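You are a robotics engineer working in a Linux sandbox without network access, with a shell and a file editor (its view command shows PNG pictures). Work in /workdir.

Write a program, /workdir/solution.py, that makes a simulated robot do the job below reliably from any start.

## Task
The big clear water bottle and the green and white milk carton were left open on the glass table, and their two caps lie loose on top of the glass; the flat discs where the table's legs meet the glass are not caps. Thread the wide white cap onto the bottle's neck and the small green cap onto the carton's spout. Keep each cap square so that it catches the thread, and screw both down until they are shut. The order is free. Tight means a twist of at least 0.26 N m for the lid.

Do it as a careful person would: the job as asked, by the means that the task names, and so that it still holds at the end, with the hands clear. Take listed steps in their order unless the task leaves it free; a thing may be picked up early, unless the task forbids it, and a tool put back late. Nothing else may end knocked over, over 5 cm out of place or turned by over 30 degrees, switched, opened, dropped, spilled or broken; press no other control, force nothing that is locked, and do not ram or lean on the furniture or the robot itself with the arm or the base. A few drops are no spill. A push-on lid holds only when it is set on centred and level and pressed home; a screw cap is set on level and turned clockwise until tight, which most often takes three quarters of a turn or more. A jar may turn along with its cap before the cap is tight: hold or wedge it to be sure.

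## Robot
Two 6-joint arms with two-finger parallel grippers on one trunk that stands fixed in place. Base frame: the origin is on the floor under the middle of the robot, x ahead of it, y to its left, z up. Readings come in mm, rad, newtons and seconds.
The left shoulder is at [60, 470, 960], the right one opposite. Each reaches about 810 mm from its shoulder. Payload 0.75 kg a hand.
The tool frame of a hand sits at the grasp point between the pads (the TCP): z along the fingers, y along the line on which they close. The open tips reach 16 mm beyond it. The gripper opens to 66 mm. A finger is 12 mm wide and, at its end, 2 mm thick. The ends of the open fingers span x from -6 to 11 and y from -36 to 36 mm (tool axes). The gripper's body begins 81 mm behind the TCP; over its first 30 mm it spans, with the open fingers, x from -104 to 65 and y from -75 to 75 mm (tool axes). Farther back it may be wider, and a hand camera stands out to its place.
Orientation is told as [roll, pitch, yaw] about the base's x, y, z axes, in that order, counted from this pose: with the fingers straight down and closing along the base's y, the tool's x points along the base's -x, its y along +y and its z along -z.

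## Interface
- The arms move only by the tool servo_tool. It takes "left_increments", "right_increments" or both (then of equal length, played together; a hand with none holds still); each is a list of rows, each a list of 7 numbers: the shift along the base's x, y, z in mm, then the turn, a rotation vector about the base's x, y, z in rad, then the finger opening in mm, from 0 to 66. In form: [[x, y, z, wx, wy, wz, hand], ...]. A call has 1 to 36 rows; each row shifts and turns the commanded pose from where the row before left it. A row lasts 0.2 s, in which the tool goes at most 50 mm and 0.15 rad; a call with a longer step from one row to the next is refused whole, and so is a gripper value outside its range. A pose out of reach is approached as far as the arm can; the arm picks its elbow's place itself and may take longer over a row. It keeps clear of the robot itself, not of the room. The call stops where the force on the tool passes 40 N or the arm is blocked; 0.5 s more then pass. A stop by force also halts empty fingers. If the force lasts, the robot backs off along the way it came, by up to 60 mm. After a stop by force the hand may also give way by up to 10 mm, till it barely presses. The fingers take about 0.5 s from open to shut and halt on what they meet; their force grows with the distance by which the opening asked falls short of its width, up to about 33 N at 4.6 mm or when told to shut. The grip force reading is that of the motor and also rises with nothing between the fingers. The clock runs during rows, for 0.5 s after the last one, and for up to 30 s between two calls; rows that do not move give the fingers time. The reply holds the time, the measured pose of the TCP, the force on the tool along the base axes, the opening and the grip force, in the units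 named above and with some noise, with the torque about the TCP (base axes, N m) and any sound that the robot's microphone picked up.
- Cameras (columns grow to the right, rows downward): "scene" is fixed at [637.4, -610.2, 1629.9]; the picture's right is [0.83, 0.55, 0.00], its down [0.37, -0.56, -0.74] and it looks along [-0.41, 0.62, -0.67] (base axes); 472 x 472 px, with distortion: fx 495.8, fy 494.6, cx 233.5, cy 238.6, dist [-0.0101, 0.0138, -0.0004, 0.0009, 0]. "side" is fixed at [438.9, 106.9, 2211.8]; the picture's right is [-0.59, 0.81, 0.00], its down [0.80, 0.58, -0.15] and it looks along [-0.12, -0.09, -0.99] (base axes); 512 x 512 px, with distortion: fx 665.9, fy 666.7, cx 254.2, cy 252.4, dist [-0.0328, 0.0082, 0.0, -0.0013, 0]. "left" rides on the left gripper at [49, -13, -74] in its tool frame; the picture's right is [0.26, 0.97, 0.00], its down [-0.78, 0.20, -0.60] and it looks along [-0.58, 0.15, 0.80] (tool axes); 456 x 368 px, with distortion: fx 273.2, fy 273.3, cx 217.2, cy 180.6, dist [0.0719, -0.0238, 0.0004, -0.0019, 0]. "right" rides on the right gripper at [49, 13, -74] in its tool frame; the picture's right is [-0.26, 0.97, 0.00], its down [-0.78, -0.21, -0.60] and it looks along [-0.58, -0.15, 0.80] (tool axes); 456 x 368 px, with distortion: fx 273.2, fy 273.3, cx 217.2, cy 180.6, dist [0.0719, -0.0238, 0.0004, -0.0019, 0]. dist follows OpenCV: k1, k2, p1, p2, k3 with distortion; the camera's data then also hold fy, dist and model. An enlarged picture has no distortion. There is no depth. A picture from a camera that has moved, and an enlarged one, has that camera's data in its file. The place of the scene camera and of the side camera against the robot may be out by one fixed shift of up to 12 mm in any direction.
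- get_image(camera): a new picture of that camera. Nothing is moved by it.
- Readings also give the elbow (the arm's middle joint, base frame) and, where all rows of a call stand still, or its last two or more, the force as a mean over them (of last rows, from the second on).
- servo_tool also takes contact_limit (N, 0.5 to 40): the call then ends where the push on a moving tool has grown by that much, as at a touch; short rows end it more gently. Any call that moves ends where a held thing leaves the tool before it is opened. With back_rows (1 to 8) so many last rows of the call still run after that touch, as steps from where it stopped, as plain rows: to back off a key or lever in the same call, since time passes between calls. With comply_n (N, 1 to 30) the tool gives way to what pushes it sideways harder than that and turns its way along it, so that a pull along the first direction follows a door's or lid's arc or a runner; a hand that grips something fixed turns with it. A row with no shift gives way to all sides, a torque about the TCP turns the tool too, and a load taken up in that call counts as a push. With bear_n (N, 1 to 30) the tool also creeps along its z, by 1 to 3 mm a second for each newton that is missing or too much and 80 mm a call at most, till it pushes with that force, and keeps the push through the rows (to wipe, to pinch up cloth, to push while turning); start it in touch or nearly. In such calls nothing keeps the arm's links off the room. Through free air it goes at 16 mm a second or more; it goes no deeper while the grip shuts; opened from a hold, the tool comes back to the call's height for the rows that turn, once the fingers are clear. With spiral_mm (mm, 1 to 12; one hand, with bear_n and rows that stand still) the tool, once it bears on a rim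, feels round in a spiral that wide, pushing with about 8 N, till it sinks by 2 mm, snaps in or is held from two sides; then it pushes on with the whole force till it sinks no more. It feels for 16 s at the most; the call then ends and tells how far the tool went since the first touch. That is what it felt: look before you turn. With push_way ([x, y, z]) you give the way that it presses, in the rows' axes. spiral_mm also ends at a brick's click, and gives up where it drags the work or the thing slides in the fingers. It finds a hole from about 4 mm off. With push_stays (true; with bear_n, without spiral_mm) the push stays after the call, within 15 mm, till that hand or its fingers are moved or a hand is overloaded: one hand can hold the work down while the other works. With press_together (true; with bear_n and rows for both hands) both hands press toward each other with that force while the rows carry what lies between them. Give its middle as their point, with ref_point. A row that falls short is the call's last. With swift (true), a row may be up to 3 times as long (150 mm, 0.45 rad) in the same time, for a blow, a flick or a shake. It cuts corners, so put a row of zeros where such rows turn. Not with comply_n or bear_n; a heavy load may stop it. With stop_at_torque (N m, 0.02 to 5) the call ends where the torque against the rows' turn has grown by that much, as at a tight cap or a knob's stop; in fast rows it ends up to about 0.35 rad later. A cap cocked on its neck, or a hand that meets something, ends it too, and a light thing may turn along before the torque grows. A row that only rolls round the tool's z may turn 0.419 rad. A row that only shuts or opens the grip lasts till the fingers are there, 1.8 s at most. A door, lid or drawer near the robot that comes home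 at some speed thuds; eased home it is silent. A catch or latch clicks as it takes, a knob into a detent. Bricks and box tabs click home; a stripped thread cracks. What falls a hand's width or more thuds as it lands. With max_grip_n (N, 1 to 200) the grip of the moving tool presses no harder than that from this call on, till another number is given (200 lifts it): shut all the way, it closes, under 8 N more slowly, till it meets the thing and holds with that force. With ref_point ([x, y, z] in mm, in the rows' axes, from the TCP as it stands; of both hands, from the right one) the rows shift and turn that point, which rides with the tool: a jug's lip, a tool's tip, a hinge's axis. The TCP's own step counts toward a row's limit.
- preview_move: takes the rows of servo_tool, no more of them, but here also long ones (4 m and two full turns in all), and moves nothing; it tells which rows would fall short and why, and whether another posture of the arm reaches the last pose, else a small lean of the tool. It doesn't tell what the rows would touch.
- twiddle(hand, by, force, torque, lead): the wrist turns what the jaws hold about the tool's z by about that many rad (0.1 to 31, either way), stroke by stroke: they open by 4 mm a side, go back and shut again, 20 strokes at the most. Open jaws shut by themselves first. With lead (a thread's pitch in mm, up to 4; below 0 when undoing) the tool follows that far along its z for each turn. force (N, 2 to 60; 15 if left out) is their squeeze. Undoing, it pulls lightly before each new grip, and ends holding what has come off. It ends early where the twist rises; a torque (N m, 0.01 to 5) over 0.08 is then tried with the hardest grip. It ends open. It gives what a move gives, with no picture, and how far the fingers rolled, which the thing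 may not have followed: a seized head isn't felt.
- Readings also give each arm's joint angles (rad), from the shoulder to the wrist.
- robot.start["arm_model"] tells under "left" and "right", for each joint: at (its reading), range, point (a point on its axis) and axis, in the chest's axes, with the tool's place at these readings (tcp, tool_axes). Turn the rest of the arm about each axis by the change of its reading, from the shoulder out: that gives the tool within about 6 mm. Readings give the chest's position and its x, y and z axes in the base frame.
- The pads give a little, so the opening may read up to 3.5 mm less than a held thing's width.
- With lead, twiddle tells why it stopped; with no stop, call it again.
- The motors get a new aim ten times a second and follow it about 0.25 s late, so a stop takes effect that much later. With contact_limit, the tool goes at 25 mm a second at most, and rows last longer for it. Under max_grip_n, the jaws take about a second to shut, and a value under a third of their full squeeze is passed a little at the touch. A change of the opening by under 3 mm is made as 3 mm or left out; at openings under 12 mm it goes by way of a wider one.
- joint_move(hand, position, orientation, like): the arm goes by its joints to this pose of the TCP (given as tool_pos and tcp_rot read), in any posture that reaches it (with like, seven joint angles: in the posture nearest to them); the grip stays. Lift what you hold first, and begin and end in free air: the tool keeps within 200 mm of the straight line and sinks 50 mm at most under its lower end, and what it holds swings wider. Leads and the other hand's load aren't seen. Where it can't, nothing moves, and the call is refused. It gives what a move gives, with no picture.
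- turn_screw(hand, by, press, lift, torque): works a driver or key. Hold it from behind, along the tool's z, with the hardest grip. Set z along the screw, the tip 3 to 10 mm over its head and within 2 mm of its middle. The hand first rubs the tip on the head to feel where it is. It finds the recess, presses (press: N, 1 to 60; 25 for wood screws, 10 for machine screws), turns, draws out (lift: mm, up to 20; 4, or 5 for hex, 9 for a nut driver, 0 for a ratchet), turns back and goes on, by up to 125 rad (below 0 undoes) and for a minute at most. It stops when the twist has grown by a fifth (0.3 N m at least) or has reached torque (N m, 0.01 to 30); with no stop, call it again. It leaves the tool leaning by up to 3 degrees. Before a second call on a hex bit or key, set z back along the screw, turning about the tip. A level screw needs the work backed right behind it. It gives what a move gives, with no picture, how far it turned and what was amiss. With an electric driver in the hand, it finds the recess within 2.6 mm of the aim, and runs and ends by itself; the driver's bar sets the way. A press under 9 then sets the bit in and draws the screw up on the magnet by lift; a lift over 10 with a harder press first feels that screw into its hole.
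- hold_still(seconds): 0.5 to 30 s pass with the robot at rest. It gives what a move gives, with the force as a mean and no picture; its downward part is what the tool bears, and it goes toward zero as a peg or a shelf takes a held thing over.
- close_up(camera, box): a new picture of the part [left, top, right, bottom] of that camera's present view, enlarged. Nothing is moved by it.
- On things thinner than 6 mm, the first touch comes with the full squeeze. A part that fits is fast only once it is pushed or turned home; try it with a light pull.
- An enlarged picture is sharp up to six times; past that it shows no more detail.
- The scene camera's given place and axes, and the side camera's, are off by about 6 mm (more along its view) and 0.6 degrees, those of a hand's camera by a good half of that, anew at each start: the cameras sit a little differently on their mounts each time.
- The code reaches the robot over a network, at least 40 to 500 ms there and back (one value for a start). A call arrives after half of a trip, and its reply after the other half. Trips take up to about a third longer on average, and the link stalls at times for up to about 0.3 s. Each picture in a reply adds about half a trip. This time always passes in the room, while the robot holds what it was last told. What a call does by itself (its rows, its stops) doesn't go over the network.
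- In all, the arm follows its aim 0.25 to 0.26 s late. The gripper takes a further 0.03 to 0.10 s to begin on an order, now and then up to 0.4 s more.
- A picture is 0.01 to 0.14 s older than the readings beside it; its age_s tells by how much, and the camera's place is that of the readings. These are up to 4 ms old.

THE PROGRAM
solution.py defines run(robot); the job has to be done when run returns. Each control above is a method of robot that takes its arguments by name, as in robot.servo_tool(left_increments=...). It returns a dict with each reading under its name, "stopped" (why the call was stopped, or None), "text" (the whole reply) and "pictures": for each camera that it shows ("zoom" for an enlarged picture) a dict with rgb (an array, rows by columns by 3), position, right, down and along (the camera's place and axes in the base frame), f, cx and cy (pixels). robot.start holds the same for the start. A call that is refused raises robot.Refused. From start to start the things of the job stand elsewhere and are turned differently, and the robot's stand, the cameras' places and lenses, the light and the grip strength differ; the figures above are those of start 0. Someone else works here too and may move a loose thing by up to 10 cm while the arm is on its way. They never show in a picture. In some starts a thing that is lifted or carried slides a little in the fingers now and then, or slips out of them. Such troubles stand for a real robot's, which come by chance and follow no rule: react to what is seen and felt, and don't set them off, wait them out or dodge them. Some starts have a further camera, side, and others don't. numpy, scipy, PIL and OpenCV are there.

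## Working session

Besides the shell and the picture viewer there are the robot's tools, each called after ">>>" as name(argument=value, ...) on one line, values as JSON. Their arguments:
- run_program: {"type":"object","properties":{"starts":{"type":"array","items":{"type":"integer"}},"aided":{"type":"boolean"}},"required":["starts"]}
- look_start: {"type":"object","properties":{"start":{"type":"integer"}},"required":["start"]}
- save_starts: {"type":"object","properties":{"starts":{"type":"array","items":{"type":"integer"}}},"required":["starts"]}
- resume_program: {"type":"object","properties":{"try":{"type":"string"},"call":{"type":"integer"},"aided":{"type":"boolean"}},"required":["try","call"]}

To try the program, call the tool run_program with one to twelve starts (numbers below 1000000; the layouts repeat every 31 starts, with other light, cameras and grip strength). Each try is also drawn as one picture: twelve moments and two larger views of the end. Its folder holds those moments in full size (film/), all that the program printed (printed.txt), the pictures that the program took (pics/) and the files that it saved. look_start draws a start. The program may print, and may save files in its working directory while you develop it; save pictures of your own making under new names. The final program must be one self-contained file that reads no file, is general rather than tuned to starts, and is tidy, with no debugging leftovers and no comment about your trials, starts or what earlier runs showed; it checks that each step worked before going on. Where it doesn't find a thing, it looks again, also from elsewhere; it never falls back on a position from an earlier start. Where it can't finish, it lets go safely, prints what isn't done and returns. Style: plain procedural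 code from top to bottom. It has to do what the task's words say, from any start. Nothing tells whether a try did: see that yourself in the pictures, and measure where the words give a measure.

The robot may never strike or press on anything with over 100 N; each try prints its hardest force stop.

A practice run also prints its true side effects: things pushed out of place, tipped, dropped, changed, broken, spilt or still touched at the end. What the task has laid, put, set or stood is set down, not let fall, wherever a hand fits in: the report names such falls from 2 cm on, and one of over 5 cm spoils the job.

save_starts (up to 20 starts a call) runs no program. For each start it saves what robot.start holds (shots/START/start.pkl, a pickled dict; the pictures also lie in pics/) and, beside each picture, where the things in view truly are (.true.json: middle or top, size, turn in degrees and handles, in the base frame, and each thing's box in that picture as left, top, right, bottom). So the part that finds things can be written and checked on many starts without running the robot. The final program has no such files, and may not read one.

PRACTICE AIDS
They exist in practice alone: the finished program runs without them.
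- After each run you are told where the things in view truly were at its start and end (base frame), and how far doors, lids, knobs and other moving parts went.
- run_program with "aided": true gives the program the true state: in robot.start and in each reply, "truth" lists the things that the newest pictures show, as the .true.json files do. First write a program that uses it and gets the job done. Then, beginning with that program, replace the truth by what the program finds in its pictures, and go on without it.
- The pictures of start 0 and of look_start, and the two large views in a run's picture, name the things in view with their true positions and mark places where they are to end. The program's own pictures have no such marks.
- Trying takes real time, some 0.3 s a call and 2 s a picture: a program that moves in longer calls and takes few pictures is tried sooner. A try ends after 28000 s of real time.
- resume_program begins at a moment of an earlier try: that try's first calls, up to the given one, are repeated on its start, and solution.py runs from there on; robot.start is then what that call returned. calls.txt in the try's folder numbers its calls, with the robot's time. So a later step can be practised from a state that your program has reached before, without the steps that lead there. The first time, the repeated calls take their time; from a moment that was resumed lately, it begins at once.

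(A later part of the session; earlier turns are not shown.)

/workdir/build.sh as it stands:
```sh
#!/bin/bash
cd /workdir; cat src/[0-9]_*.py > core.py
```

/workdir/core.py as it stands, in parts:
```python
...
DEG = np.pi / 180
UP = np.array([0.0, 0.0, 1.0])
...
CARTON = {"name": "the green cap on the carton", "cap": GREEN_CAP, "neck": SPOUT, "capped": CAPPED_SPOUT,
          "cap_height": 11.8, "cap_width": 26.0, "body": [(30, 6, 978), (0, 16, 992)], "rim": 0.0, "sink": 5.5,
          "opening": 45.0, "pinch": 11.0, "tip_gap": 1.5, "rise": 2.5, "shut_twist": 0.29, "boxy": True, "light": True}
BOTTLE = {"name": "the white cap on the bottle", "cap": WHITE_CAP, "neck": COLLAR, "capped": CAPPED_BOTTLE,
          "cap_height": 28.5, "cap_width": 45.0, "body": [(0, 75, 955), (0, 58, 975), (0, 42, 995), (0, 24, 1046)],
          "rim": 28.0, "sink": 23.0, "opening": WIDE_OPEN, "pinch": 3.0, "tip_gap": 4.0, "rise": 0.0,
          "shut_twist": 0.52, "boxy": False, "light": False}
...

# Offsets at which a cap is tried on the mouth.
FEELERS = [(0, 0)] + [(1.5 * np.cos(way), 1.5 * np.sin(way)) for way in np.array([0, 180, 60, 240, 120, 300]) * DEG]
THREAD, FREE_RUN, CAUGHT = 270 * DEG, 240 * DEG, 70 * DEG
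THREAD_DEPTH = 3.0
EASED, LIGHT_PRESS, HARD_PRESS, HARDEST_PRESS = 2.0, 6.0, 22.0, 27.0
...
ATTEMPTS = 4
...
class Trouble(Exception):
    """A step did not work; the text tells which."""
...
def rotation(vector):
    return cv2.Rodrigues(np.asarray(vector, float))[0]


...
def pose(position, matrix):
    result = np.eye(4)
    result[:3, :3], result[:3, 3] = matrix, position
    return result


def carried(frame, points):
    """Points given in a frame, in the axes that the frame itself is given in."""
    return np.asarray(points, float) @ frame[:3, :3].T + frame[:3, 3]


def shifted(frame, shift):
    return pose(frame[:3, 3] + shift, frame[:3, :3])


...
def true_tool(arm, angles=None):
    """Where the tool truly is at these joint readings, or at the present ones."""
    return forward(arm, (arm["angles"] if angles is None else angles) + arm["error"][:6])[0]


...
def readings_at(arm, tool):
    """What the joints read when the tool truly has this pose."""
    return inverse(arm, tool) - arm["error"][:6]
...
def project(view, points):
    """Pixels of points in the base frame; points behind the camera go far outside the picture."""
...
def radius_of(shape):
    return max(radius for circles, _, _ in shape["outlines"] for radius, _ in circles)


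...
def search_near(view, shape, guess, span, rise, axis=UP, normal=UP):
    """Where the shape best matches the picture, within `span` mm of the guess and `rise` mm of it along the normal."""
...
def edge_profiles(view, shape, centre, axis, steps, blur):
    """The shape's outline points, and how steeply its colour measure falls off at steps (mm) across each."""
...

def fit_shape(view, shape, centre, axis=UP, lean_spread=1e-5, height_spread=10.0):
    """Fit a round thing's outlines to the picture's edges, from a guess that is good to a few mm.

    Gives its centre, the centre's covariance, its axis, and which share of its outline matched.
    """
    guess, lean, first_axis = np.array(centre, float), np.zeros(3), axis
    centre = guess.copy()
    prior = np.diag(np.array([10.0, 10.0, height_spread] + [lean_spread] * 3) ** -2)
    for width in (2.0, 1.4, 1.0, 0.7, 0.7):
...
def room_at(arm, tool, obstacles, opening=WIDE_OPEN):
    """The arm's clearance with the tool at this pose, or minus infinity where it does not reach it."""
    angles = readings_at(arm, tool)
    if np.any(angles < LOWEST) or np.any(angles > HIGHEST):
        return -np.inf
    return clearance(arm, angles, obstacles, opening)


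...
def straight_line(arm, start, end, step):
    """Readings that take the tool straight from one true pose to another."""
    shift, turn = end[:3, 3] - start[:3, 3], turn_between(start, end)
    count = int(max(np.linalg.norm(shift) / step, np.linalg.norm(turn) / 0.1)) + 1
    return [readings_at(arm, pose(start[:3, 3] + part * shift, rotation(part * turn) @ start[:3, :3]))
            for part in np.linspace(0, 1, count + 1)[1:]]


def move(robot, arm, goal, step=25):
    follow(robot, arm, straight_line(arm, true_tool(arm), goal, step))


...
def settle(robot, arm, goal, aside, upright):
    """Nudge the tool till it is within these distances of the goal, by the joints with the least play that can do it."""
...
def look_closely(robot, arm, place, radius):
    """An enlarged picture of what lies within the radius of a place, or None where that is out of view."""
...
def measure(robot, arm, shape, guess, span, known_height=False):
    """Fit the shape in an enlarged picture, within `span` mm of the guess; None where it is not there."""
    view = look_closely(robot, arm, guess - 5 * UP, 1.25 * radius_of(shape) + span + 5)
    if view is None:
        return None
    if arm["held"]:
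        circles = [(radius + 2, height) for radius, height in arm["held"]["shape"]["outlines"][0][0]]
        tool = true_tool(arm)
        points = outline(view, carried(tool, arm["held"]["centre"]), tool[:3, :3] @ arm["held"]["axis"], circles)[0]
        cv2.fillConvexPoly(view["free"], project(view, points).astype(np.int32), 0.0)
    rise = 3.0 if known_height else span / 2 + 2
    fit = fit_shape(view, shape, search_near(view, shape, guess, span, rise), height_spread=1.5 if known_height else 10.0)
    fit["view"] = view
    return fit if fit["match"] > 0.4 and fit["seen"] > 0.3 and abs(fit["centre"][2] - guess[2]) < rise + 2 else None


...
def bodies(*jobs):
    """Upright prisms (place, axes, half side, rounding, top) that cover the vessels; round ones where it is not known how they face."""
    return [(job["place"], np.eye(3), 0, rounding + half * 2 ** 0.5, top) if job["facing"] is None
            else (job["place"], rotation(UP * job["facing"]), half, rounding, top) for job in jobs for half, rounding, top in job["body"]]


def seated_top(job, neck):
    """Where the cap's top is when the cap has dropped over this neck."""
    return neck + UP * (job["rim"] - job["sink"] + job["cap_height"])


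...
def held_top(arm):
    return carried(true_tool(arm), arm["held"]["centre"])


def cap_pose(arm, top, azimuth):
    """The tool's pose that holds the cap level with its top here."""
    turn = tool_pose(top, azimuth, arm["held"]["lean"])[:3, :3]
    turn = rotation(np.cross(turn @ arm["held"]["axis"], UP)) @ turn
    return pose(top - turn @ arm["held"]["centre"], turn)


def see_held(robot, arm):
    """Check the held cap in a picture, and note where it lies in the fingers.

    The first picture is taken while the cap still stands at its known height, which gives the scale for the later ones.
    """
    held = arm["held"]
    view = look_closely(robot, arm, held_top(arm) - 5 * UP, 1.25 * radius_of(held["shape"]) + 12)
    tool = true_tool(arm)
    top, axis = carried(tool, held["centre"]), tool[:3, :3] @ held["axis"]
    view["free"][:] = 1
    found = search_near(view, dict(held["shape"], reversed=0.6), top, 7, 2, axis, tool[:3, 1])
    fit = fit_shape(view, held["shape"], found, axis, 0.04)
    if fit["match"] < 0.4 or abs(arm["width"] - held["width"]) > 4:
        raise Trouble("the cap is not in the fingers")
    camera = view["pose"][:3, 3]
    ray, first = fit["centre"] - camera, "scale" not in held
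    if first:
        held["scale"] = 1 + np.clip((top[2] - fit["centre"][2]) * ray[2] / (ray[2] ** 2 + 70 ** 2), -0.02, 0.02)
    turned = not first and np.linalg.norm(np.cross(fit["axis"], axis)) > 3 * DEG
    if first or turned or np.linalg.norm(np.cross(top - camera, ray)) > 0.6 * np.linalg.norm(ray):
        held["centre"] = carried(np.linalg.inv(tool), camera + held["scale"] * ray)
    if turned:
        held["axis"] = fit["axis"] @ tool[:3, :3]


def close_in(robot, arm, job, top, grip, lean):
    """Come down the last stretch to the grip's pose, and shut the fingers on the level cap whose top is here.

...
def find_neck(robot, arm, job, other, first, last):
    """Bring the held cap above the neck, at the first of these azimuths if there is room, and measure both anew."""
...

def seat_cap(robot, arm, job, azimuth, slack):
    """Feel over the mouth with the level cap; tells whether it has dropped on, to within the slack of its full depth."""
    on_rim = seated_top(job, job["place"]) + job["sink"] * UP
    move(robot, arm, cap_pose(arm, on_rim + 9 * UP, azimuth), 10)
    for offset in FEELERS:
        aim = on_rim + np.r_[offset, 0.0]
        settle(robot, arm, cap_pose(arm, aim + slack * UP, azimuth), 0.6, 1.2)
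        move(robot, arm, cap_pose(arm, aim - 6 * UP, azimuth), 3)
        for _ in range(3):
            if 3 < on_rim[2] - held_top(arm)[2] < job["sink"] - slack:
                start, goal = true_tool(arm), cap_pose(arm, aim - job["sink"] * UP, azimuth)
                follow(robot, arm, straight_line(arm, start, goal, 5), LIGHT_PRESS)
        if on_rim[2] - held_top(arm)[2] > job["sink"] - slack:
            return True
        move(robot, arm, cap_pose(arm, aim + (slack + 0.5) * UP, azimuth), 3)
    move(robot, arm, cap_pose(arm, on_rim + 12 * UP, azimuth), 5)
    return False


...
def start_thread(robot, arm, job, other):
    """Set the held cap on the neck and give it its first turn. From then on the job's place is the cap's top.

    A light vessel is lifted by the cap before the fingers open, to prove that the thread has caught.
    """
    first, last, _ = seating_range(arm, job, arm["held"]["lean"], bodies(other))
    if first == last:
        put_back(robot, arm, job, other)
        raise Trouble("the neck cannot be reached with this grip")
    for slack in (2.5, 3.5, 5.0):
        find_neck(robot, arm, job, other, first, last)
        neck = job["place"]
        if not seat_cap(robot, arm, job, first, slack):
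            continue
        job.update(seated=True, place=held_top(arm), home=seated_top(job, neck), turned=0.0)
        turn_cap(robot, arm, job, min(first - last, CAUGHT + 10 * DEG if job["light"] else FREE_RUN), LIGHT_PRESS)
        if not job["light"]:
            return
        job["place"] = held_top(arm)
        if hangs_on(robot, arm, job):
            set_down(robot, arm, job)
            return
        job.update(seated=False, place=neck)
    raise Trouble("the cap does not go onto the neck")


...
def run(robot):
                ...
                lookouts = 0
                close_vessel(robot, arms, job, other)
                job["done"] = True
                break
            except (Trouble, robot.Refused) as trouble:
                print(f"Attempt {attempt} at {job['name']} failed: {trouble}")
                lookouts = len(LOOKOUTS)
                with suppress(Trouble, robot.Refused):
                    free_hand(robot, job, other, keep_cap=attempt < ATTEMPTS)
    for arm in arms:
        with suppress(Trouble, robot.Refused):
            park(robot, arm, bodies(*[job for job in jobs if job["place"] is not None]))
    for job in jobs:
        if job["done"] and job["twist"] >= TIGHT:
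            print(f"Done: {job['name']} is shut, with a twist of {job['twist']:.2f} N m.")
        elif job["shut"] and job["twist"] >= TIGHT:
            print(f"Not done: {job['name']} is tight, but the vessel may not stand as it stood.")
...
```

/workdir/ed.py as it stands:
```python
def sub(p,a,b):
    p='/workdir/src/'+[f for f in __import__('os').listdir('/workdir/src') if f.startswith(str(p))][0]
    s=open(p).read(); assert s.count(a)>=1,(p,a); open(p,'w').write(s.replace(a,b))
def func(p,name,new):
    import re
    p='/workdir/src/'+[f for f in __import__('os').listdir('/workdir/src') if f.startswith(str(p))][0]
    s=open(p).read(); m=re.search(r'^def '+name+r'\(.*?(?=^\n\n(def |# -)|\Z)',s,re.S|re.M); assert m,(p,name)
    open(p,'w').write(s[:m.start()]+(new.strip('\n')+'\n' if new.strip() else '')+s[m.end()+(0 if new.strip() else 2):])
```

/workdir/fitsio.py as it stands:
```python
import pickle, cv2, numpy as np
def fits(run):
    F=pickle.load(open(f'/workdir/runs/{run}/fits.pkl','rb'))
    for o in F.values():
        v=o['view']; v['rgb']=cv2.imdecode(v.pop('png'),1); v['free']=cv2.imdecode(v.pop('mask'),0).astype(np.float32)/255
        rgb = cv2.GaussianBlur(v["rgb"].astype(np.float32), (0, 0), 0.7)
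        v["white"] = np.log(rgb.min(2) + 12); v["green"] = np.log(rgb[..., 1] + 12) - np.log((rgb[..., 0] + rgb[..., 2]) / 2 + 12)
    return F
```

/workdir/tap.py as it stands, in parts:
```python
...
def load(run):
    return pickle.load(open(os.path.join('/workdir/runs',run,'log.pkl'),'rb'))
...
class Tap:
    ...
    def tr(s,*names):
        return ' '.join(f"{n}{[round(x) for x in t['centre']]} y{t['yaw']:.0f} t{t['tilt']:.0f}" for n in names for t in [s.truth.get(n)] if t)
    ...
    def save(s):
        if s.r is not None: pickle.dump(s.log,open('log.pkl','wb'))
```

```bash
cd /workdir && python - <<'E'
from ed import *
func(2,'fit_shape','''
def fit_shape(view, shape, centre, spread, axis=UP, normal=UP, tip_spread=1e-5):
    """Fit a round thing's outlines to the picture's edges, from a guess that is good to a few mm.

    Along the normal the guess is good to `spread`, and about the normal the axis is good to `tip_spread`.
    Gives the centre, its covariance, the axis, and which share of the outline matched.
    """
    guess, state, first_axis = np.array(centre, float), np.zeros(4), axis
    prior = np.diag(np.array([10.0, 10.0, 10.0, tip_spread]) ** -2)
    prior[:3, :3] += np.outer(normal, normal) * (spread ** -2 - prior[0, 0])
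    for width in (2.0, 1.4, 1.0, 0.7, 0.7):
        steps = np.linspace(-1.5 * width, 1.5 * width, 61)
        points, normals, falls, scale = edge_profiles(view, shape, centre, axis, steps, max(0.12 * width, 0.2))
        seen = ~np.isnan(falls[:, 30])
        falls = np.nan_to_num(falls)
        peaks = np.zeros_like(falls)
        peaks[:, 1:-1] = (falls[:, 1:-1] > falls[:, :-2]) & (falls[:, 1:-1] >= falls[:, 2:])
        peaks *= np.tanh(np.maximum(falls - 0.02, 0) / 0.15) * falls / (falls.max(1, keepdims=True) + 1e-6)
        moves = [*np.eye(3), np.cross(normal, points - centre)]
        slope = np.stack([((project(view, points + 0.01 * move) - project(view, points)) * normals).sum(1) for move in moves], 1)
        slope /= 0.01 * scale
        change, noise = np.zeros(4), max(0.25 * width, 0.7 / scale)
        for tolerance in noise * np.array([3, 2, 1.5, 1, 1, 1]):
            weight = peaks * np.exp(-0.5 * ((steps - (slope @ change)[:, None]) / tolerance) ** 2)
            best, weight = weight.argmax(1), weight.max(1)
            information = slope.T @ (slope * weight[:, None]) / (3 * noise) ** 2 + prior
            change = np.linalg.solve(information, slope.T @ (weight * steps[best]) / (3 * noise) ** 2 - prior @ state)
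        state += change
        centre, axis = guess + state[:3], rotation(state[3] * normal) @ first_axis
    return {"centre": centre, "axis": axis, "spread": np.linalg.inv(information)[:3, :3],
            "match": (weight > 0.2).sum() / max(seen.sum(), 1) / shape.get("visible", 1.0), "seen": seen.mean()}
''')
sub(5,'''fit_shape(view, shape, search_near(view, shape, guess, span, rise), height_spread=1.5 if known_height else 10.0)''',
'''fit_shape(view, shape, search_near(view, shape, guess, span, rise), 1.5 if known_height else 10.0)''')
func(7,'see_held','''
def see_held(robot, arm):
    """Check the held cap in a picture, and note where it lies in the fingers; it can slide and tip only along the pads.

    The first picture is taken while the cap still stands at its known height, which gives the scale for the later ones.
    """
    held, first = arm["held"], "scale" not in arm["held"]
    view = look_closely(robot, arm, held_top(arm) - 5 * UP, 1.25 * radius_of(held["shape"]) + 12)
    tool, camera = true_tool(arm), view["pose"][:3, 3]
    axis, closing = tool[:3, :3] @ held["axis"], tool[:3, 1]
    expected = camera + (held_top(arm) - camera) / held.get("scale", 1.0)
    view["free"][:] = 1
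    found = search_near(view, dict(held["shape"], reversed=0.6), expected, 7, 2 if first else 0.4, axis, closing)
    if not first:
        found -= closing * (closing @ (found - expected))
    fit = fit_shape(view, held["shape"], found, 2.0 if first else 0.05, axis, closing, 0.04)
    if fit["match"] < 0.4 or abs(arm["width"] - held["width"]) > 4:
        raise Trouble("the cap is not in the fingers")
    ray = fit["centre"] - camera
    if first:
        held["scale"] = 1 + np.clip((expected[2] - fit["centre"][2]) * ray[2] / (ray[2] ** 2 + 70 ** 2), -0.02, 0.02)
    tipped = not first and np.linalg.norm(np.cross(fit["axis"], axis)) > 3 * DEG
    if first or tipped or np.linalg.norm(np.cross(expected - camera, ray)) > 0.6 * np.linalg.norm(ray):
        held["centre"] = carried(np.linalg.inv(tool), camera + held["scale"] * ray)
    if tipped:
        held["axis"] = fit["axis"] @ tool[:3, :3]
''')
E
./build.sh
cat > t_h4.py <<'E'
import sys,glob
from tap import *
import core as C, core43 as O
from fitsio import fits
for run in sorted(glob.glob('runs/*/fits.pkl')):
    run=run.split('/')[1]; F=fits(run); L=load(run); print(run); prev=None
    for n,o in F.items():
        if len(o['a'])<3: continue
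        v=o['view']; sh={k:x for k,x in o['shape'].items() if k!='reversed'}; rise,axis,cl=o['a']; v['free'][:]=1
        Ti=np.linalg.inv(v['pose']); first=prev is None or prev[0]!=sh['height'] or n-prev[2]>60
        fo=O.fit_shape(v,sh,O.search_near(v,o['shape'],o['guess'],7,2,axis,cl),axis,0.04)
        ex=o['guess'] if first else C.carried(v['pose'],prev[1])
        f=C.search_near(v,o['shape'],ex,7,2 if first else 0.4,axis,cl)
        if not first: f-=cl*(cl@(f-ex))
        fn=C.fit_shape(v,sh,f,2.0 if first else 0.05,axis,cl,0.04)
        if first: prev=[sh['height'],C.carried(Ti,fn['centre']),n]
        prev[2]=n; h=-sh['outlines'][0][0][0][1]
        s=lambda f:(C.carried(Ti,f['centre'])-prev[1]).round(1).tolist()+(C.carried(Ti,f['centre']-h*f['axis'])-C.carried(Ti,C.carried(v['pose'],prev[1])-h*axis)).round(1).tolist()+[round(np.cross(axis,f['axis'])@cl/C.DEG,1),round(f['match'],2)]
        print('  ',n,round(sh['height']),'old',*['%5.1f'%x for x in s(fo)],'| new',*['%5.2f'%x for x in s(fn)])
E
python t_h4.py
```

```text
039_start19
   36 761 old   0.0   0.0   0.0   0.0  -0.1  -0.0   0.6   0.8 | new  0.00  0.00  0.00  0.00 -0.10 -0.00  0.50  0.84
   38 761 old   0.0   0.0   0.0   0.0  -0.1   0.0   0.6   0.8 | new  0.00 -0.00 -0.00  0.00 -0.10 -0.10  0.50  0.86
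   41 761 old   0.2  -0.1  -0.4   0.3  -0.2  -0.4   0.6   0.8 | new  0.20 -0.20 -0.80  0.20 -0.20 -0.80  0.40  0.80
   147 778 old   0.1   0.1  -0.1   0.0  -0.1  -0.4   0.7   0.9 | new  0.00  0.00  0.00  0.10 -0.10 -0.30  0.60  0.84
   149 778 old   0.2   0.1  -0.1  -0.0  -0.1  -0.4   0.7   0.8 | new -0.00  0.00  0.00  0.10 -0.10 -0.20  0.60  0.83
   151 778 old   0.2   0.2  -0.2   0.0  -0.1  -0.8   1.2   0.8 | new -0.00  0.20 -0.10  0.10 -0.10 -0.60  1.10  0.80
039_start29
   43 761 old   0.0   0.0   0.1   0.0  -0.1  -0.2   1.5   0.6 | new  0.00  0.00  0.00  0.10 -0.10 -0.30  1.50  0.57
   45 761 old  -0.2   0.2  -1.6   0.0   0.1  -1.9   1.3   0.5 | new  0.00  0.10 -0.30  0.10  0.10 -0.50  0.90  0.40
   47 761 old  -0.4  -0.3  -3.0  -0.5  -0.3  -3.0   0.2   0.7 | new  0.10 -0.50 -0.20  0.10 -0.50  0.00 -1.10  0.53
   65 761 old  -0.7   0.9 -10.1  -0.8   1.1  -9.7  -2.5   0.6 | new  0.00 -2.50  3.20 -0.00 -2.40  3.30 -0.60  0.34
   208 778 old   0.0   0.1  -0.1  -0.1   0.1   0.0  -0.2   0.5 | new  0.00  0.00  0.00 -0.10  0.10  0.20 -0.50  0.53
   210 778 old  -0.0   0.3  -0.5  -0.5   0.1  -0.8   0.6   0.6 | new -0.00 -0.00  0.10 -0.00  0.00  0.20 -0.20  0.53
   212 778 old  -0.1   0.4  -0.6  -0.5   0.0  -0.9   0.7   0.6 | new -0.00 -0.00  0.00 -0.10  0.20  0.30 -0.60  0.51
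039_start3
   36 761 old   0.0   0.0  -0.0  -0.0   0.1   0.0  -0.3   0.9 | new  0.00  0.00  0.00 -0.00  0.10  0.00 -0.40  0.87
   38 761 old   0.1  -0.0   0.0  -0.0   0.0   0.1  -0.4   0.8 | new -0.00 -0.00  0.10 -0.00  0.00  0.10 -0.30  0.83
   40 761 old  -0.4  -0.9   1.4  -0.3  -0.9   1.4  -0.0   0.8 | new -0.10 -0.90  1.60 -0.10 -0.90  1.70 -0.20  0.64
   86 761 old  -0.3  -3.0   3.3  -0.3  -3.0   3.3  -0.5   0.7 | new  0.10 -3.00  3.40  0.10 -3.00  3.40 -0.00  0.62
   130 761 old  -0.4  -4.1   5.0  -0.2  -4.0   5.0  -0.4   0.8 | new  0.00 -4.10  5.20 -0.00 -4.10  5.20 -0.20  0.63
   241 778 old   0.1  -0.0  -0.0  -0.2  -0.1  -0.6   1.3   1.0 | new  0.00  0.00  0.00 -0.10 -0.20 -0.50  1.20  0.93
   243 778 old   0.1  -0.0   0.0  -0.2  -0.2  -0.5   1.2   0.9 | new -0.00 -0.00 -0.00 -0.10 -0.20 -0.50  1.20  0.90
   245 778 old   0.1  -0.1   0.1  -0.2  -0.2  -0.6   1.6   0.9 | new -0.00 -0.00 -0.10 -0.20 -0.20 -0.80  1.60  0.84
039_start5
   45 761 old  -0.0   0.0  -0.1  -0.0  -0.1  -0.2   0.7   0.7 | new  0.00  0.00  0.00  0.00 -0.10 -0.10  0.70  0.67
   47 761 old  -0.0  -0.0   0.1  -0.1  -0.1  -0.0   0.5   0.7 | new  0.00 -0.00 -0.10  0.00 -0.10 -0.20  0.70  0.69
   49 761 old   0.5   0.5  -0.1   0.6   0.5  -0.2   0.3   0.7 | new  0.10  0.90 -1.80  0.20  0.70 -2.20  2.00  0.64
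   103 761 old   0.8   0.1   1.1   0.9   0.2   1.2  -0.6   0.7 | new  0.10  0.90 -1.80  0.20  0.70 -2.20  2.10  0.63
   234 778 old  -0.0   0.0  -0.2   0.0  -0.1  -0.7   1.1   0.9 | new  0.00  0.00  0.00 -0.10 -0.10 -0.40  0.90  0.90
   236 778 old   0.0   0.0  -0.2   0.0  -0.1  -0.7   1.1   0.9 | new -0.00  0.00 -0.10 -0.10 -0.00 -0.60  1.00  0.90
   238 778 old  -0.5  -0.3   0.8  -0.4  -0.3   0.6   0.5   0.9 | new -0.00 -0.20  0.20 -0.10 -0.30 -0.40  1.20  0.77
   285 778 old  -0.5  -0.3   0.9  -0.5  -0.4   0.6   0.7   0.9 | new -0.00 -0.20  0.30 -0.10 -0.30 -0.40  1.40  0.79
042_start1
   45 761 old  -0.1  -0.0   0.0   0.1  -0.0  -0.0   0.2   0.7 | new  0.00  0.00  0.00  0.00 -0.00 -0.00  0.20  0.70
   47 761 old  -0.1  -0.0   0.0   0.0  -0.0   0.1  -0.1   0.7 | new -0.00 -0.00  0.10 -0.00 -0.00  0.10 -0.10  0.73
   49 761 old   0.1  -0.1   1.6   0.0  -0.4   1.2   2.0   0.7 | new -0.20 -0.10  1.20 -0.00 -0.30  0.80  2.50  0.78
   193 778 old  -0.1   0.0   0.0   0.0  -0.2  -0.3   0.7   0.9 | new  0.00  0.00  0.00 -0.10 -0.10 -0.30  0.70  0.90
   195 778 old  -0.1   0.1   0.0   0.0  -0.1  -0.4   0.9   0.9 | new  0.00  0.00  0.00 -0.10 -0.10 -0.30  0.80  0.93
   197 778 old  -0.8  -0.3   1.2  -0.5  -0.2   1.5  -0.6   0.7 | new  0.00 -0.20  0.50 -0.10 -0.30  0.10  0.90  0.50
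042_start29
   37 761 old   0.0   0.0  -0.0  -0.0  -0.1  -0.0   0.5   0.8 | new  0.00  0.00  0.00  0.00 -0.10 -0.00  0.50  0.86
   39 761 old   0.1   0.0  -0.1   0.0  -0.1  -0.1   0.5   0.8 | new  0.00 -0.00 -0.00  0.00 -0.10 -0.10  0.40  0.81
   41 761 old  -0.0   0.0   1.3  -0.1   0.2   1.4  -0.8   0.6 | new -0.10 -0.00  0.40 -0.10 -0.00  0.40 -0.10  0.59
   160 778 old  -0.3   0.3  -0.7  -0.5   0.0  -1.2   1.0   0.7 | new  0.00  0.00  0.00 -0.10  0.20  0.30 -0.80  0.58
   162 778 old  -0.3   0.3  -0.8  -0.3   0.1  -1.1   0.8   0.8 | new  0.00  0.00 -0.20 -0.10  0.20  0.10 -0.70  0.66
   164 778 old  -0.0   0.3  -0.8  -0.4  -0.0  -1.2   0.8   0.7 | new  0.10 -0.30 -0.20 -0.00 -0.00  0.20 -1.00  0.62
042_start5
   35 761 old   0.0   0.0   0.0  -0.0  -0.1  -0.1   0.6   0.8 | new  0.00  0.00  0.00  0.00 -0.10 -0.00  0.60  0.77
   37 761 old  -0.0   0.0  -0.0  -0.0  -0.1  -0.1   0.6   0.7 | new -0.00  0.00 -0.00  0.00 -0.10 -0.00  0.60  0.74
   40 761 old   0.1  -0.2  -1.5   0.2  -0.2  -1.5   0.2   0.8 | new  0.20 -0.10 -1.20  0.20 -0.30 -1.20  0.90  0.77
   147 778 old   0.2  -0.0   0.0  -0.2  -0.0  -0.3   0.9   0.9 | new  0.00  0.00  0.00 -0.10 -0.00 -0.40  0.70  0.90
   149 778 old   0.2  -0.1   0.0  -0.2  -0.1  -0.4   0.9   0.9 | new -0.00 -0.00  0.00 -0.10 -0.10 -0.40  0.80  0.91
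   151 778 old  -0.9  -0.4   2.2  -1.1  -0.3   2.6  -0.7   0.9 | new -0.00 -0.10 -0.00 -0.10 -0.10 -0.70  1.30  0.72
   196 778 old  -0.9  -0.5   2.3  -1.1  -0.3   2.7  -0.9   0.9 | new -0.00 -0.10 -0.00 -0.10 -0.10 -0.60  1.30  0.70
```

```bash
cd /workdir && python - <<'E'
from ed import *
sub(7,'if fit["match"] < 0.4 or abs(arm["width"] - held["width"]) > 4:','if fit["match"] < 0.3 or abs(arm["width"] - held["width"]) > 4:')
func(7,'seat_cap','''
def hook_poses(arm, job, mouth, azimuth, way):
    """The tool's poses along the hook, with the cap tipped forward (way 1) or backward (-1)."""
    low, poses = -way * np.array([np.cos(azimuth), np.sin(azimuth), 0.0]), []
    for out, height, share in HOOK:
        foot = mouth + out * low + height * UP
        level, turn = cap_pose(arm, foot + job["cap_height"] * UP, azimuth), rotation(share * job["tip"] * np.cross(UP, low))
        poses.append(pose(foot + turn @ (level[:3, 3] - foot), turn @ level[:3, :3]))
    return poses


def seat_cap(robot, arm, job, other, azimuth, offset, slack):
    """Hook the tipped cap over one side of the mouth, draw it against the neck, which centres it, and level it there.

    Tells whether it has dropped on, to within the slack of its full depth.
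    """
    mouth, home = job["place"] + job["rim"] * UP + rotation(UP * azimuth) @ offset, seated_top(job, job["place"])
    hooks = [hook_poses(arm, job, mouth, azimuth, way) for way in (1, -1)]
    merits = [np.clip(room_at(arm, poses[1], bodies(other), arm["width"]), -10, 10) + 20 * min(readings_at(arm, poses[1])[2], 1.2)
              for poses in hooks]
    above, outside, against, *levelling = hooks[np.argmax(merits)]
    move(robot, arm, above, 10)
    settle(robot, arm, above, 1.2, 2.0)
    move(robot, arm, shifted(outside, UP), 3)
    settle(robot, arm, outside, 1.2, 0.9)
    move(robot, arm, against, 1.5)
    follow(robot, arm, [angles for start, end in zip([against] + levelling, levelling) for angles in straight_line(arm, start, end, 3)])
    for _ in range(4):
        if slack / 2 < held_top(arm)[2] - home[2] < job["sink"] - 2.5:
            follow(robot, arm, straight_line(arm, true_tool(arm), cap_pose(arm, home, azimuth), 4), LIGHT_PRESS)
    if held_top(arm)[2] - home[2] < slack:
        return True
    move(robot, arm, cap_pose(arm, home + (job["sink"] + 12) * UP, azimuth), 5)
    return False
''')
sub(8,'''    for slack in (2.5, 3.5, 5.0):
        find_neck(robot, arm, job, other, first, last)
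        neck = job["place"]
        if not seat_cap(robot, arm, job, first, slack):''','''    for offset, slack in SEATINGS:
        find_neck(robot, arm, job, other, first, last)
        neck = job["place"]
        if not seat_cap(robot, arm, job, other, first, offset, slack):''')
sub(0,'''# Offsets at which a cap is tried on the mouth.
FEELERS = [(0, 0)] + [(1.5 * np.cos(way), 1.5 * np.sin(way)) for way in np.array([0, 180, 60, 240, 120, 300]) * DEG]
''','''# The way of a cap's foot onto the mouth: how far toward its low side, how high over the mouth, and which share of its tip.
HOOK = [(4.0, 10.0, 1.0), (4.0, 0.5, 1.0), (-3.5, 0.5, 1.0), (-3.5, -3.0, 0.5), (-2.5, -6.0, 0.0)]

# Tries at setting a cap on: the offset from the measured mouth, and how far short of its full depth it may stay.
SEATINGS = [((0, 0, 0), 2.5), ((0, 0, -2), 3.0), ((0, 3, 0), 3.5), ((0, -3, 0), 3.5), ((0, 0, 2), 5.0)]
''')
sub(0,'''"rim": 0.0, "sink": 5.5,
''','''"rim": 0.0, "sink": 5.5, "tip": 20 * DEG,
''')
sub(0,'''"rim": 28.0, "sink": 23.0, ''','''"rim": 28.0, "sink": 23.0, "tip": 15 * DEG, ''')
sub(9,'keep_cap=attempt < ATTEMPTS','keep_cap=attempt % 2')
E
./build.sh; cp core.py core45.py
cat > solution.py <<'E'
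import sys; sys.path.insert(0,'/workdir')
from tap import *
import core45 as C
from core45 import *
RUN,CALL,NAMES='042_start5',41,('gc','carton')
class Quit(BaseException): pass
def run(robot):
    R=Tap(robot,RUN,CALL); f=C.seat_cap; fo=C.follow
    def g(rb,arm,job,other,az,offset,slack):
        rim0=job['place']+job['rim']*UP; M=rotation(UP*az)
        def follow(*a,**k):
            fo(*a,**k); T=true_tool(arm); d=held_top(arm)-job['cap_height']*T[:3,:3]@arm['held']['axis']-rim0
            print('  ',R.n,(d@M).round(1),R.tr(*NAMES))
        C.follow=follow
        for b in ((0,0,0),(2.5,0,0),(-2.5,0,0),(0,2.5,0),(0,-2.5,0),(0,0,2),(0,0,-2)):
            print('bias',b,(M@b).round(1)); ok=f(rb,arm,job,other,az,b,slack); print('OK' if ok else 'FAIL')
            C.move(R,arm,cap_pose(arm,rim0+(job['cap_height']+14)*UP,az),4)
        see_held(R,arm); print('   held',arm['held']['centre'],arm['held']['axis'])
        raise Quit
    C.seat_cap=g
    try: C.run(R)
    except Quit: pass
    finally: R.save()
E
ls runs/042_start5; sed -n 38,46p runs/042_start5/calls.txt | cut -c1-100
```

```text
calls.txt
dbg.txt
film
film.png
fits.pkl
fits.png
log.pkl
pics
printed.txt
solution.py
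38 74.1 s servo_tool
39 76.9 s servo_tool
40 77.1 s close_up
41 77.3 s close_up
42 80.2 s servo_tool
43 81.2 s servo_tool
44 82.3 s servo_tool
45 83.9 s servo_tool
46 86.2 s servo_tool
```

>>> resume_program(try="042_start5", call=41, aided=true)

```text
start 5: the program ran to its end; ended at 221 s after 103 calls; force stops 0; side effects: milk/cap is still touched; picture: runs/045_start5/film.png
truly, at the start (base frame, mm): big water bottle middle [480.0, 0.0, 894.0], turned -90.0 degrees; milk carton middle [331.0, 195.0, 866.0], turned 5.0 degrees; lid middle [340.0, 100.0, 755.0], turned -90.0 degrees
truly, at the end (base frame, mm): big water bottle middle [480.0, 0.0, 894.0], turned -90.0 degrees; milk carton middle [327.0, 203.0, 866.0], turned 5.0 degrees; lid middle [330.0, 195.0, 998.0], turned 165.0 degrees; lid middle [360.0, -130.0, 764.0], turned -90.0 degrees
5. ] gc[326, 201, 1004] y166 t15 carton[327, 203, 866] y5 t0
   114 [ 4.2  0.2 10.7] gc[327, 200, 1000] y166 t15 carton[327, 203, 866] y5 t0
   115 [ 2.5 -1.3  2.7] gc[330, 200, 992] y166 t15 carton[327, 203, 866] y5 t0
   116 [ 2.6 -1.3  2.7] gc[330, 200, 992] y165 t15 carton[327, 203, 866] y5 t0
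   117 [ 3.4 -1.   2.2] gc[329, 200, 991] y165 t15 carton[327, 203, 867] y5 t0
   118 [ 3.5 -0.8  2.1] gc[329, 200, 991] y165 t15 carton[327, 203, 867] y5 t0
   119 [-4.6  1.4  2.2] gc[332, 192, 991] y166 t14 carton[328, 200, 867] y5 t1
   120 [-4.   0.2 -1.4] gc[333, 192, 988] y166 t5 carton[328, 201, 867] y5 t1
   121 [ 1.6  0.6 15.6] gc[330, 196, 1005] y166 t5 carton[327, 203, 866] y5 t0
FAIL
   122 [ 1.4 -1.4  9.2] gc[332, 197, 999] y165 t6 carton[327, 203, 866] y5 t0
bias (0, 0, -2) [ 0.  0. -2.]
   123 [ 3.6  1.4 14.2] gc[327, 199, 1003] y166 t15 carton[327, 203, 866] y5 t0
   124 [ 3.7 -0.4 11.1] gc[328, 200, 1000] y167 t15 carton[327, 203, 866] y5 t0
   125 [3.7 1.  9.5] gc[327, 199, 999] y167 t15 carton[327, 203, 866] y5 t0
   126 [5.1 0.  9.3] gc[327, 201, 998] y167 t15 carton[327, 203, 866] y5 t0
   127 [ 3.8 -1.4  6.3] gc[329, 201, 995] y167 t15 carton[327, 203, 866] y5 t0
   128 [ 3.4 -1.4  6.5] gc[330, 201, 996] y166 t15 carton[327, 203, 866] y5 t0
   129 [ 3.6 -0.6  5.8] gc[329, 200, 995] y165 t14 carton[327, 203, 866] y5 t0
   130 [4.3 0.5 6.7] gc[327, 200, 996] y165 t14 carton[327, 203, 866] y5 t0
   131 [0.3 0.9 2.7] gc[329, 197, 992] y166 t15 carton[328, 201, 867] y5 t1
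   132 [ 0.9 -0.1  2.4] gc[329, 198, 992] y166 t15 carton[328, 202, 867] y5 t0
   133 [ 1.4 -1.1  2.2] gc[330, 199, 991] y166 t15 carton[328, 203, 867] y5 t0
   134 [ 2.  -0.9  1.8] gc[330, 199, 991] y166 t14 carton[327, 203, 867] y5 t0
   135 [ 2.6 -0.8  1.8] gc[329, 199, 991] y166 t14 carton[327, 203, 867] y5 t0
   136 [ 2.7 -0.8  1.8] gc[329, 199, 991] y166 t14 carton[327, 203, 867] y5 t0
   137 [ 1.4 -0.7  1.8] gc[330, 199, 991] y167 t15 carton[327, 203, 866] y5 t0
   138 [ 2.6 -1.   1.8] gc[329, 199, 991] y167 t14 carton[327, 203, 867] y5 t0
   139 [ 2.6 -0.9  1.8] gc[329, 200, 991] y167 t14 carton[327, 203, 867] y5 t0
   140 [-4.7 -0.   2.2] gc[333, 193, 991] y166 t14 carton[328, 200, 867] y5 t1
   141 [-5.   0.  -1.5] gc[334, 191, 988] y166 t5 carton[328, 201, 867] y5 t1
   142 [ 1.4  0.7 16.7] gc[330, 196, 1006] y166 t6 carton[327, 203, 866] y5 t0
FAIL
   143 [0.4 0.8 8.8] gc[330, 195, 998] y165 t7 carton[327, 203, 866] y5 t0
   held [0.83 0.41 8.04] [ 0.34  0.   -0.94]
```

```bash
cd /workdir; cat runs/045_start5/printed.txt | head -90
```

```text
bias (0, 0, 0) [0. 0. 0.]
   42 [ 3.1 -2.8 10.2] gc[331, 201, 1000] y166 t19 carton[331, 195, 866] y5 t0
   43 [ 3.5 -0.5  9. ] gc[329, 200, 998] y165 t19 carton[331, 195, 866] y5 t0
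   44 [ 4.1  0.3 -3. ] gc[328, 200, 986] y166 t19 carton[331, 195, 867] y5 t0
   45 [ 4.2  1.  -1.1] gc[327, 200, 988] y165 t19 carton[331, 195, 866] y5 t0
   46 [ 4.1  0.2 -0.9] gc[328, 200, 988] y165 t19 carton[331, 195, 866] y5 t0
   47 [ 3.5 -1.3  1.4] gc[329, 201, 991] y165 t19 carton[331, 195, 866] y5 t0
   48 [3.9 0.7 4.2] gc[327, 200, 994] y166 t20 carton[331, 195, 866] y5 t0
   49 [4.  0.6 2.5] gc[327, 200, 992] y167 t20 carton[331, 195, 866] y5 t0
   50 [3.7 0.7 2.1] gc[327, 200, 991] y168 t21 carton[331, 195, 866] y5 t0
   51 [ 4.2 -0.  -0.1] gc[328, 200, 989] y167 t20 carton[331, 195, 866] y5 t0
   52 [-2.7  0.  -3.9] gc[332, 195, 985] y166 t19 carton[332, 194, 867] y5 t1
   53 [-5.1 -0.  -5.1] gc[334, 191, 985] y165 t1 carton[333, 193, 867] y5 t1
OK
   54 [ 1.   1.7 16.9] gc[329, 195, 1007] y165 t1 carton[327, 199, 866] y5 t0
bias (2.5, 0, 0) [-1.4  2.1  0. ]
   55 [ 7.4  0.1 14. ] gc[326, 203, 1003] y166 t20 carton[327, 199, 866] y5 t0
   56 [ 6.1 -0.3  6.6] gc[327, 202, 996] y166 t19 carton[327, 199, 866] y5 t0
   57 [ 7.4 -0.7  7.8] gc[327, 203, 997] y165 t18 carton[327, 199, 866] y5 t0
   58 [6.  0.  9.5] gc[327, 202, 999] y165 t19 carton[327, 199, 866] y5 t0
   59 [6.9 0.2 1.4] gc[326, 202, 991] y166 t19 carton[327, 199, 866] y5 t0
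   60 [ 6.2 -0.   1. ] gc[327, 202, 990] y167 t19 carton[327, 199, 866] y5 t0
   61 [-1.4  0.3 -2.2] gc[331, 196, 987] y167 t19 carton[329, 197, 867] y5 t2
   62 [-1.3  0.4 -4.8] gc[332, 194, 985] y165 t2 carton[329, 197, 867] y5 t2
OK
   63 [-0.2  1.4 18.1] gc[330, 194, 1008] y165 t1 carton[327, 203, 866] y5 t0
bias (-2.5, 0, 0) [ 1.4 -2.1  0. ]
   64 [ 1.7  0.3 12.9] gc[329, 198, 1002] y167 t18 carton[327, 203, 866] y5 t0
   65 [ 1.2  0.6 11.8] gc[329, 197, 1001] y167 t19 carton[327, 203, 866] y5 t0
   66 [ 0.9 -0.5  3.1] gc[330, 198, 992] y166 t18 carton[327, 203, 866] y5 t0
   67 [ 0.7 -1.1  1.9] gc[331, 198, 991] y168 t18 carton[327, 203, 866] y5 t0
   68 [ 1.2 -0.7  2. ] gc[330, 198, 991] y168 t18 carton[326, 203, 867] y5 t0
   69 [ 2. -1.  2.] gc[330, 199, 991] y167 t18 carton[327, 203, 867] y5 t0
   70 [ 0.9 -0.2  2.3] gc[330, 198, 991] y167 t18 carton[327, 203, 867] y5 t0
   71 [ 1.3 -0.5  2.1] gc[330, 198, 991] y168 t18 carton[327, 203, 866] y5 t0
   72 [2.1 0.1 1.9] gc[329, 199, 991] y168 t18 carton[326, 203, 867] y5 t0
   73 [ 1.6 -0.1  2. ] gc[329, 198, 991] y167 t18 carton[327, 203, 866] y5 t0
   74 [ 1.7 -0.1  2. ] gc[329, 198, 991] y168 t18 carton[326, 203, 867] y5 t0
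   75 [-6.5  0.7  3. ] gc[333, 191, 992] y167 t18 carton[328, 200, 867] y5 t2
   76 [-5.7 -0.1 -1. ] gc[334, 191, 989] y165 t2 carton[328, 201, 867] y5 t1
   77 [ 1.  -1.7 16.5] gc[332, 197, 1006] y165 t2 carton[327, 203, 866] y5 t0
FAIL
   78 [0.1 0.3 9.8] gc[331, 195, 999] y166 t3 carton[327, 203, 866] y5 t0
bias (0, 2.5, 0) [-2.1 -1.4  0. ]
   79 [ 2.3  2.8 14.4] gc[326, 197, 1004] y166 t18 carton[327, 203, 866] y5 t0
   80 [ 4.4  0.9 12. ] gc[327, 200, 1001] y167 t18 carton[327, 203, 866] y5 t0
   81 [ 5.1  1.  10.9] gc[326, 200, 1000] y167 t18 carton[327, 203, 866] y5 t0
   82 [ 4.2  2.8 11.3] gc[325, 199, 1001] y168 t18 carton[327, 203, 866] y5 t0
   83 [2.2 3.3 3. ] gc[326, 197, 992] y167 t18 carton[327, 203, 866] y5 t0
   84 [2.2 2.7 2.8] gc[327, 197, 992] y166 t18 carton[327, 203, 866] y5 t0
   85 [2.6 1.9 2.4] gc[327, 198, 992] y167 t18 carton[327, 203, 867] y5 t0
   86 [3.9 1.8 2.7] gc[327, 199, 992] y167 t17 carton[327, 203, 867] y5 t0
   87 [3.4 2.4 2.7] gc[326, 198, 992] y167 t17 carton[327, 203, 867] y5 t0
   88 [2.8 2.2 2.8] gc[327, 198, 992] y166 t18 carton[327, 203, 866] y5 t0
   89 [3.3 1.7 2.7] gc[327, 198, 992] y167 t18 carton[327, 203, 867] y5 t0
   90 [3.9 2.  2.7] gc[326, 199, 992] y168 t17 carton[326, 203, 867] y5 t0
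   91 [3.  2.4 2.7] gc[326, 198, 992] y167 t17 carton[327, 203, 867] y5 t0
   92 [-3.4  2.9  3.3] gc[330, 193, 992] y167 t18 carton[328, 201, 867] y5 t1
   93 [-5.1  2.9 -0.6] gc[332, 189, 989] y165 t2 carton[327, 200, 867] y5 t1
   94 [ 0.5  0.1 15.7] gc[331, 195, 1005] y165 t2 carton[327, 203, 866] y5 t0
FAIL
   95 [ 0.8 -0.8 11.3] gc[332, 196, 1001] y166 t4 carton[327, 203, 866] y5 t0
bias (0, -2.5, 0) [2.1 1.4 0. ]
   96 [ 5.5 -1.  11.6] gc[328, 202, 1001] y166 t17 carton[327, 203, 866] y5 t0
   97 [ 3.9 -3.2 12.5] gc[330, 202, 1002] y167 t18 carton[327, 203, 866] y5 t0
   98 [ 3.4 -2.  11.9] gc[330, 201, 1001] y167 t18 carton[327, 203, 866] y5 t0
   99 [ 4.5 -2.3 10.5] gc[329, 202, 1000] y168 t18 carton[327, 203, 866] y5 t0
   100 [ 3.5 -2.9  3.1] gc[330, 202, 992] y167 t18 carton[328, 203, 867] y5 t0
   101 [ 3.6 -2.6  2.9] gc[330, 201, 992] y167 t18 carton[327, 203, 867] y5 t0
   102 [ 3.3 -2.5  2.4] gc[330, 201, 992] y168 t16 carton[327, 203, 866] y5 t0
   103 [ 3.  -3.3  2.7] gc[331, 201, 992] y167 t16 carton[327, 203, 867] y5 t0
   104 [ 3.4 -3.2  2.1] gc[331, 201, 991] y168 t16 carton[327, 203, 867] y5 t0
   105 [ 4.1 -2.8  2.2] gc[330, 202, 991] y168 t15 carton[327, 203, 867] y5 t0
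   106 [ 3.9 -2.2  2.4] gc[330, 201, 991] y167 t16 carton[327, 203, 867] y5 t0
   107 [ 3.1 -2.3  2.3] gc[330, 201, 992] y167 t16 carton[327, 203, 867] y5 t0
   108 [ 3.8 -3.2  2.3] gc[330, 202, 991] y167 t16 carton[327, 203, 867] y5 t0
   109 [-4.5 -3.5  3.1] gc[335, 195, 992] y166 t15 carton[329, 200, 867] y5 t2
   110 [-3.9 -1.2 -1.1] gc[334, 193, 988] y165 t4 carton[328, 200, 867] y5 t1
   111 [-1.1  0.1 14.7] gc[332, 194, 1004] y165 t5 carton[327, 203, 866] y5 t0
FAIL
   112 [ 0.8 -0.4 10.8] gc[331, 196, 1000] y166 t6 carton[327, 203, 866] y5 t0
bias (0, 0, 2) [0. 0. 2.]
   113 [ 5.8  1.5 15. ] gc[326, 201, 1004] y166 t15 carton[327, 203, 866] y5 t0
   114 [ 4.2  0.2 10.7] gc[327, 200, 1000] y166 t15 carton[327, 203, 866] y5 t0
   115 [ 2.5 -1.3  2.7] gc[330, 200, 992] y166 t15 carton[327, 203, 866] y5 t0
   116 [ 2.6 -1.3  2.7] gc[330, 200, 992] y165 t15 carton[327, 203, 866] y5 t0
   117 [ 3.4 -1.   2.2] gc[329, 200, 991] y165 t15 carton[327, 203, 867] y5 t0
   118 [ 3.5 -0.8  2.1] gc[329, 200, 991] y165 t15 carton[327, 203, 867] y5 t0
   119 [-4.6  1.4  2.2] gc[332, 192, 991] y166 t14 carton[328, 200, 867] y5 t1
   120 [-4.   0.2 -1.4] gc[333, 192, 988] y166 t5 carton[328, 201, 867] y5 t1
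```

```bash
cd /workdir && cat > solution.py <<'E'
import sys; sys.path.insert(0,'/workdir')
from tap import *
import core45 as C
from core45 import *
RUN,CALL,NAMES='042_start5',41,('gc','carton')
class Quit(BaseException): pass
def run(robot):
    R=Tap(robot,RUN,CALL); f=C.seat_cap; fo=C.move; out=open('dbg.txt','w')
    def g(rb,arm,job,other,az,offset,slack):
        M=rotation(UP*az)
        def move(*a,**k):
            fo(*a,**k); T=true_tool(arm); d=held_top(arm)-job['cap_height']*T[:3,:3]@arm['held']['axis']-job['place']-job['rim']*UP
            print('  ',R.n,(d@M).round(1),R.tr(*NAMES),file=out)
        C.move=move
        for b in ((-2.5,0,0),(2.5,0,0),(0,2.5,0),(0,-2.5,0),(0,0,2),(0,0,-2)):
            print('bias',b,(M@b).round(1),file=out); n=R.n; ok=f(rb,arm,job,other,az,b,slack); print(b,'OK' if ok else 'FAIL',R.n-n,R.tr(*NAMES)); print('OK' if ok else 'FAIL',file=out)
            fo(R,arm,shifted(true_tool(arm),16*UP),2)
            find_neck(R,arm,job,other,az,az); print('   held',arm['held']['centre'],arm['held']['axis'],job['place'])
        raise Quit
    C.seat_cap=g
    try: C.run(R)
    except Quit: pass
    finally: R.save()
E
```

```text
(no output)
```

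>>> resume_program(try="042_start5", call=41, aided=true)

```text
start 5: the program ran to its end; ended at 186 s after 70 calls; force stops 0; side effects: milk/cap is still touched; picture: runs/046_start5/film.png
truly, at the start (base frame, mm): big water bottle middle [480.0, 0.0, 894.0], turned -90.0 degrees; milk carton middle [331.0, 195.0, 866.0], turned 5.0 degrees; lid middle [340.0, 100.0, 755.0], turned -90.0 degrees
truly, at the end (base frame, mm): big water bottle middle [480.0, 0.0, 894.0], turned -90.0 degrees; milk carton middle [330.0, 216.0, 866.0], turned 7.0 degrees; lid middle [308.0, 245.0, 1060.0], turned 167.0 degrees
(-2.5, 0, 0) OK 9 gc[335, 188, 985] y165 t2 carton[334, 191, 867] y6 t1
   held [0.83 0.41 8.04] [ 0.34  0.   -0.94] [333.9  192.44 983.52]
(2.5, 0, 0) OK 4 gc[333, 195, 984] y166 t0 carton[333, 195, 867] y7 t0
   held [0.83 0.41 8.04] [ 0.34  0.   -0.94] [332.62 197.21 983.52]
(0, 2.5, 0) OK 6 gc[332, 196, 984] y166 t1 carton[331, 199, 867] y7 t1
   held [0.83 0.41 8.04] [ 0.34  0.   -0.94] [332.51 202.13 983.52]
(0, -2.5, 0) OK 6 gc[335, 204, 984] y167 t1 carton[333, 205, 867] y6 t1
   held [0.83 0.41 8.04] [ 0.34  0.   -0.94] [332.77 204.82 983.52]
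(0, 0, 2) OK 10 gc[333, 206, 984] y167 t1 carton[332, 207, 867] y6 t1
   held [0.83 0.41 8.04] [ 0.34  0.   -0.94] [332.98 208.21 983.52]
(0, 0, -2) OK 11 gc[334, 207, 985] y167 t1 carton[333, 210, 867] y7 t1
   held [0.83 0.41 8.04] [ 0.34  0.   -0.94] [332.15 211.49 983.52]
```

```bash
cd /workdir; cat runs/046_start5/dbg.txt
```

```text
bias (-2.5, 0, 0) [ 1.4 -2.1  0. ]
   42 [ 2.  -2.4  9.9] gc[331, 200, 999] y167 t19 carton[331, 195, 866] y5 t0
   44 [ 0.8  1.7 -0.6] gc[328, 197, 989] y166 t19 carton[331, 195, 866] y5 t0
   49 [-5.3 -0.8 -3.6] gc[334, 193, 986] y166 t19 carton[333, 193, 867] y5 t1
OK
bias (2.5, 0, 0) [-1.4  2.1  0. ]
   55 [5.8 0.3 8. ] gc[327, 203, 997] y166 t18 carton[332, 197, 866] y6 t0
   56 [ 5.7 -0.3  1.2] gc[328, 203, 990] y166 t19 carton[332, 197, 866] y6 t0
   57 [-0.9 -1.7 -1.1] gc[333, 199, 988] y167 t18 carton[333, 196, 867] y6 t1
OK
bias (0, 2.5, 0) [-2.1 -1.4  0. ]
   63 [5.3 1.  7.8] gc[325, 207, 997] y167 t19 carton[330, 201, 866] y7 t0
   65 [ 4.4  3.9 -0.9] gc[324, 205, 988] y167 t19 carton[330, 201, 867] y7 t0
   67 [-2.7  1.7 -2.9] gc[330, 200, 986] y167 t19 carton[331, 200, 867] y7 t1
OK
bias (0, -2.5, 0) [2.1 1.4 0. ]
   73 [ 3.3 -4.4  6.7] gc[331, 213, 996] y167 t18 carton[330, 206, 866] y7 t0
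   76 [ 3.4 -1.5  0.5] gc[329, 212, 990] y168 t19 carton[330, 206, 866] y7 t0
   77 [-3.4 -1.4 -3.1] gc[332, 206, 986] y167 t18 carton[331, 205, 867] y7 t1
OK
bias (0, 0, 2) [0. 0. 2.]
   83 [4.1 0.2 5.7] gc[327, 214, 995] y168 t18 carton[331, 209, 866] y6 t0
   88 [ 3.9 -0.7  0.2] gc[328, 214, 989] y168 t18 carton[331, 209, 866] y6 t0
   91 [-3.2 -1.  -1.2] gc[332, 209, 988] y168 t19 carton[332, 208, 867] y6 t1
OK
bias (0, 0, -2) [ 0.  0. -2.]
   97 [1.3 0.5 5.1] gc[329, 215, 994] y169 t19 carton[331, 212, 866] y7 t0
   100 [ 1.6  0.8 -3.3] gc[328, 215, 986] y169 t19 carton[331, 212, 867] y7 t0
   106 [-3.5 -1.6 -2.5] gc[333, 212, 987] y168 t19 carton[332, 211, 867] y7 t1
OK
```

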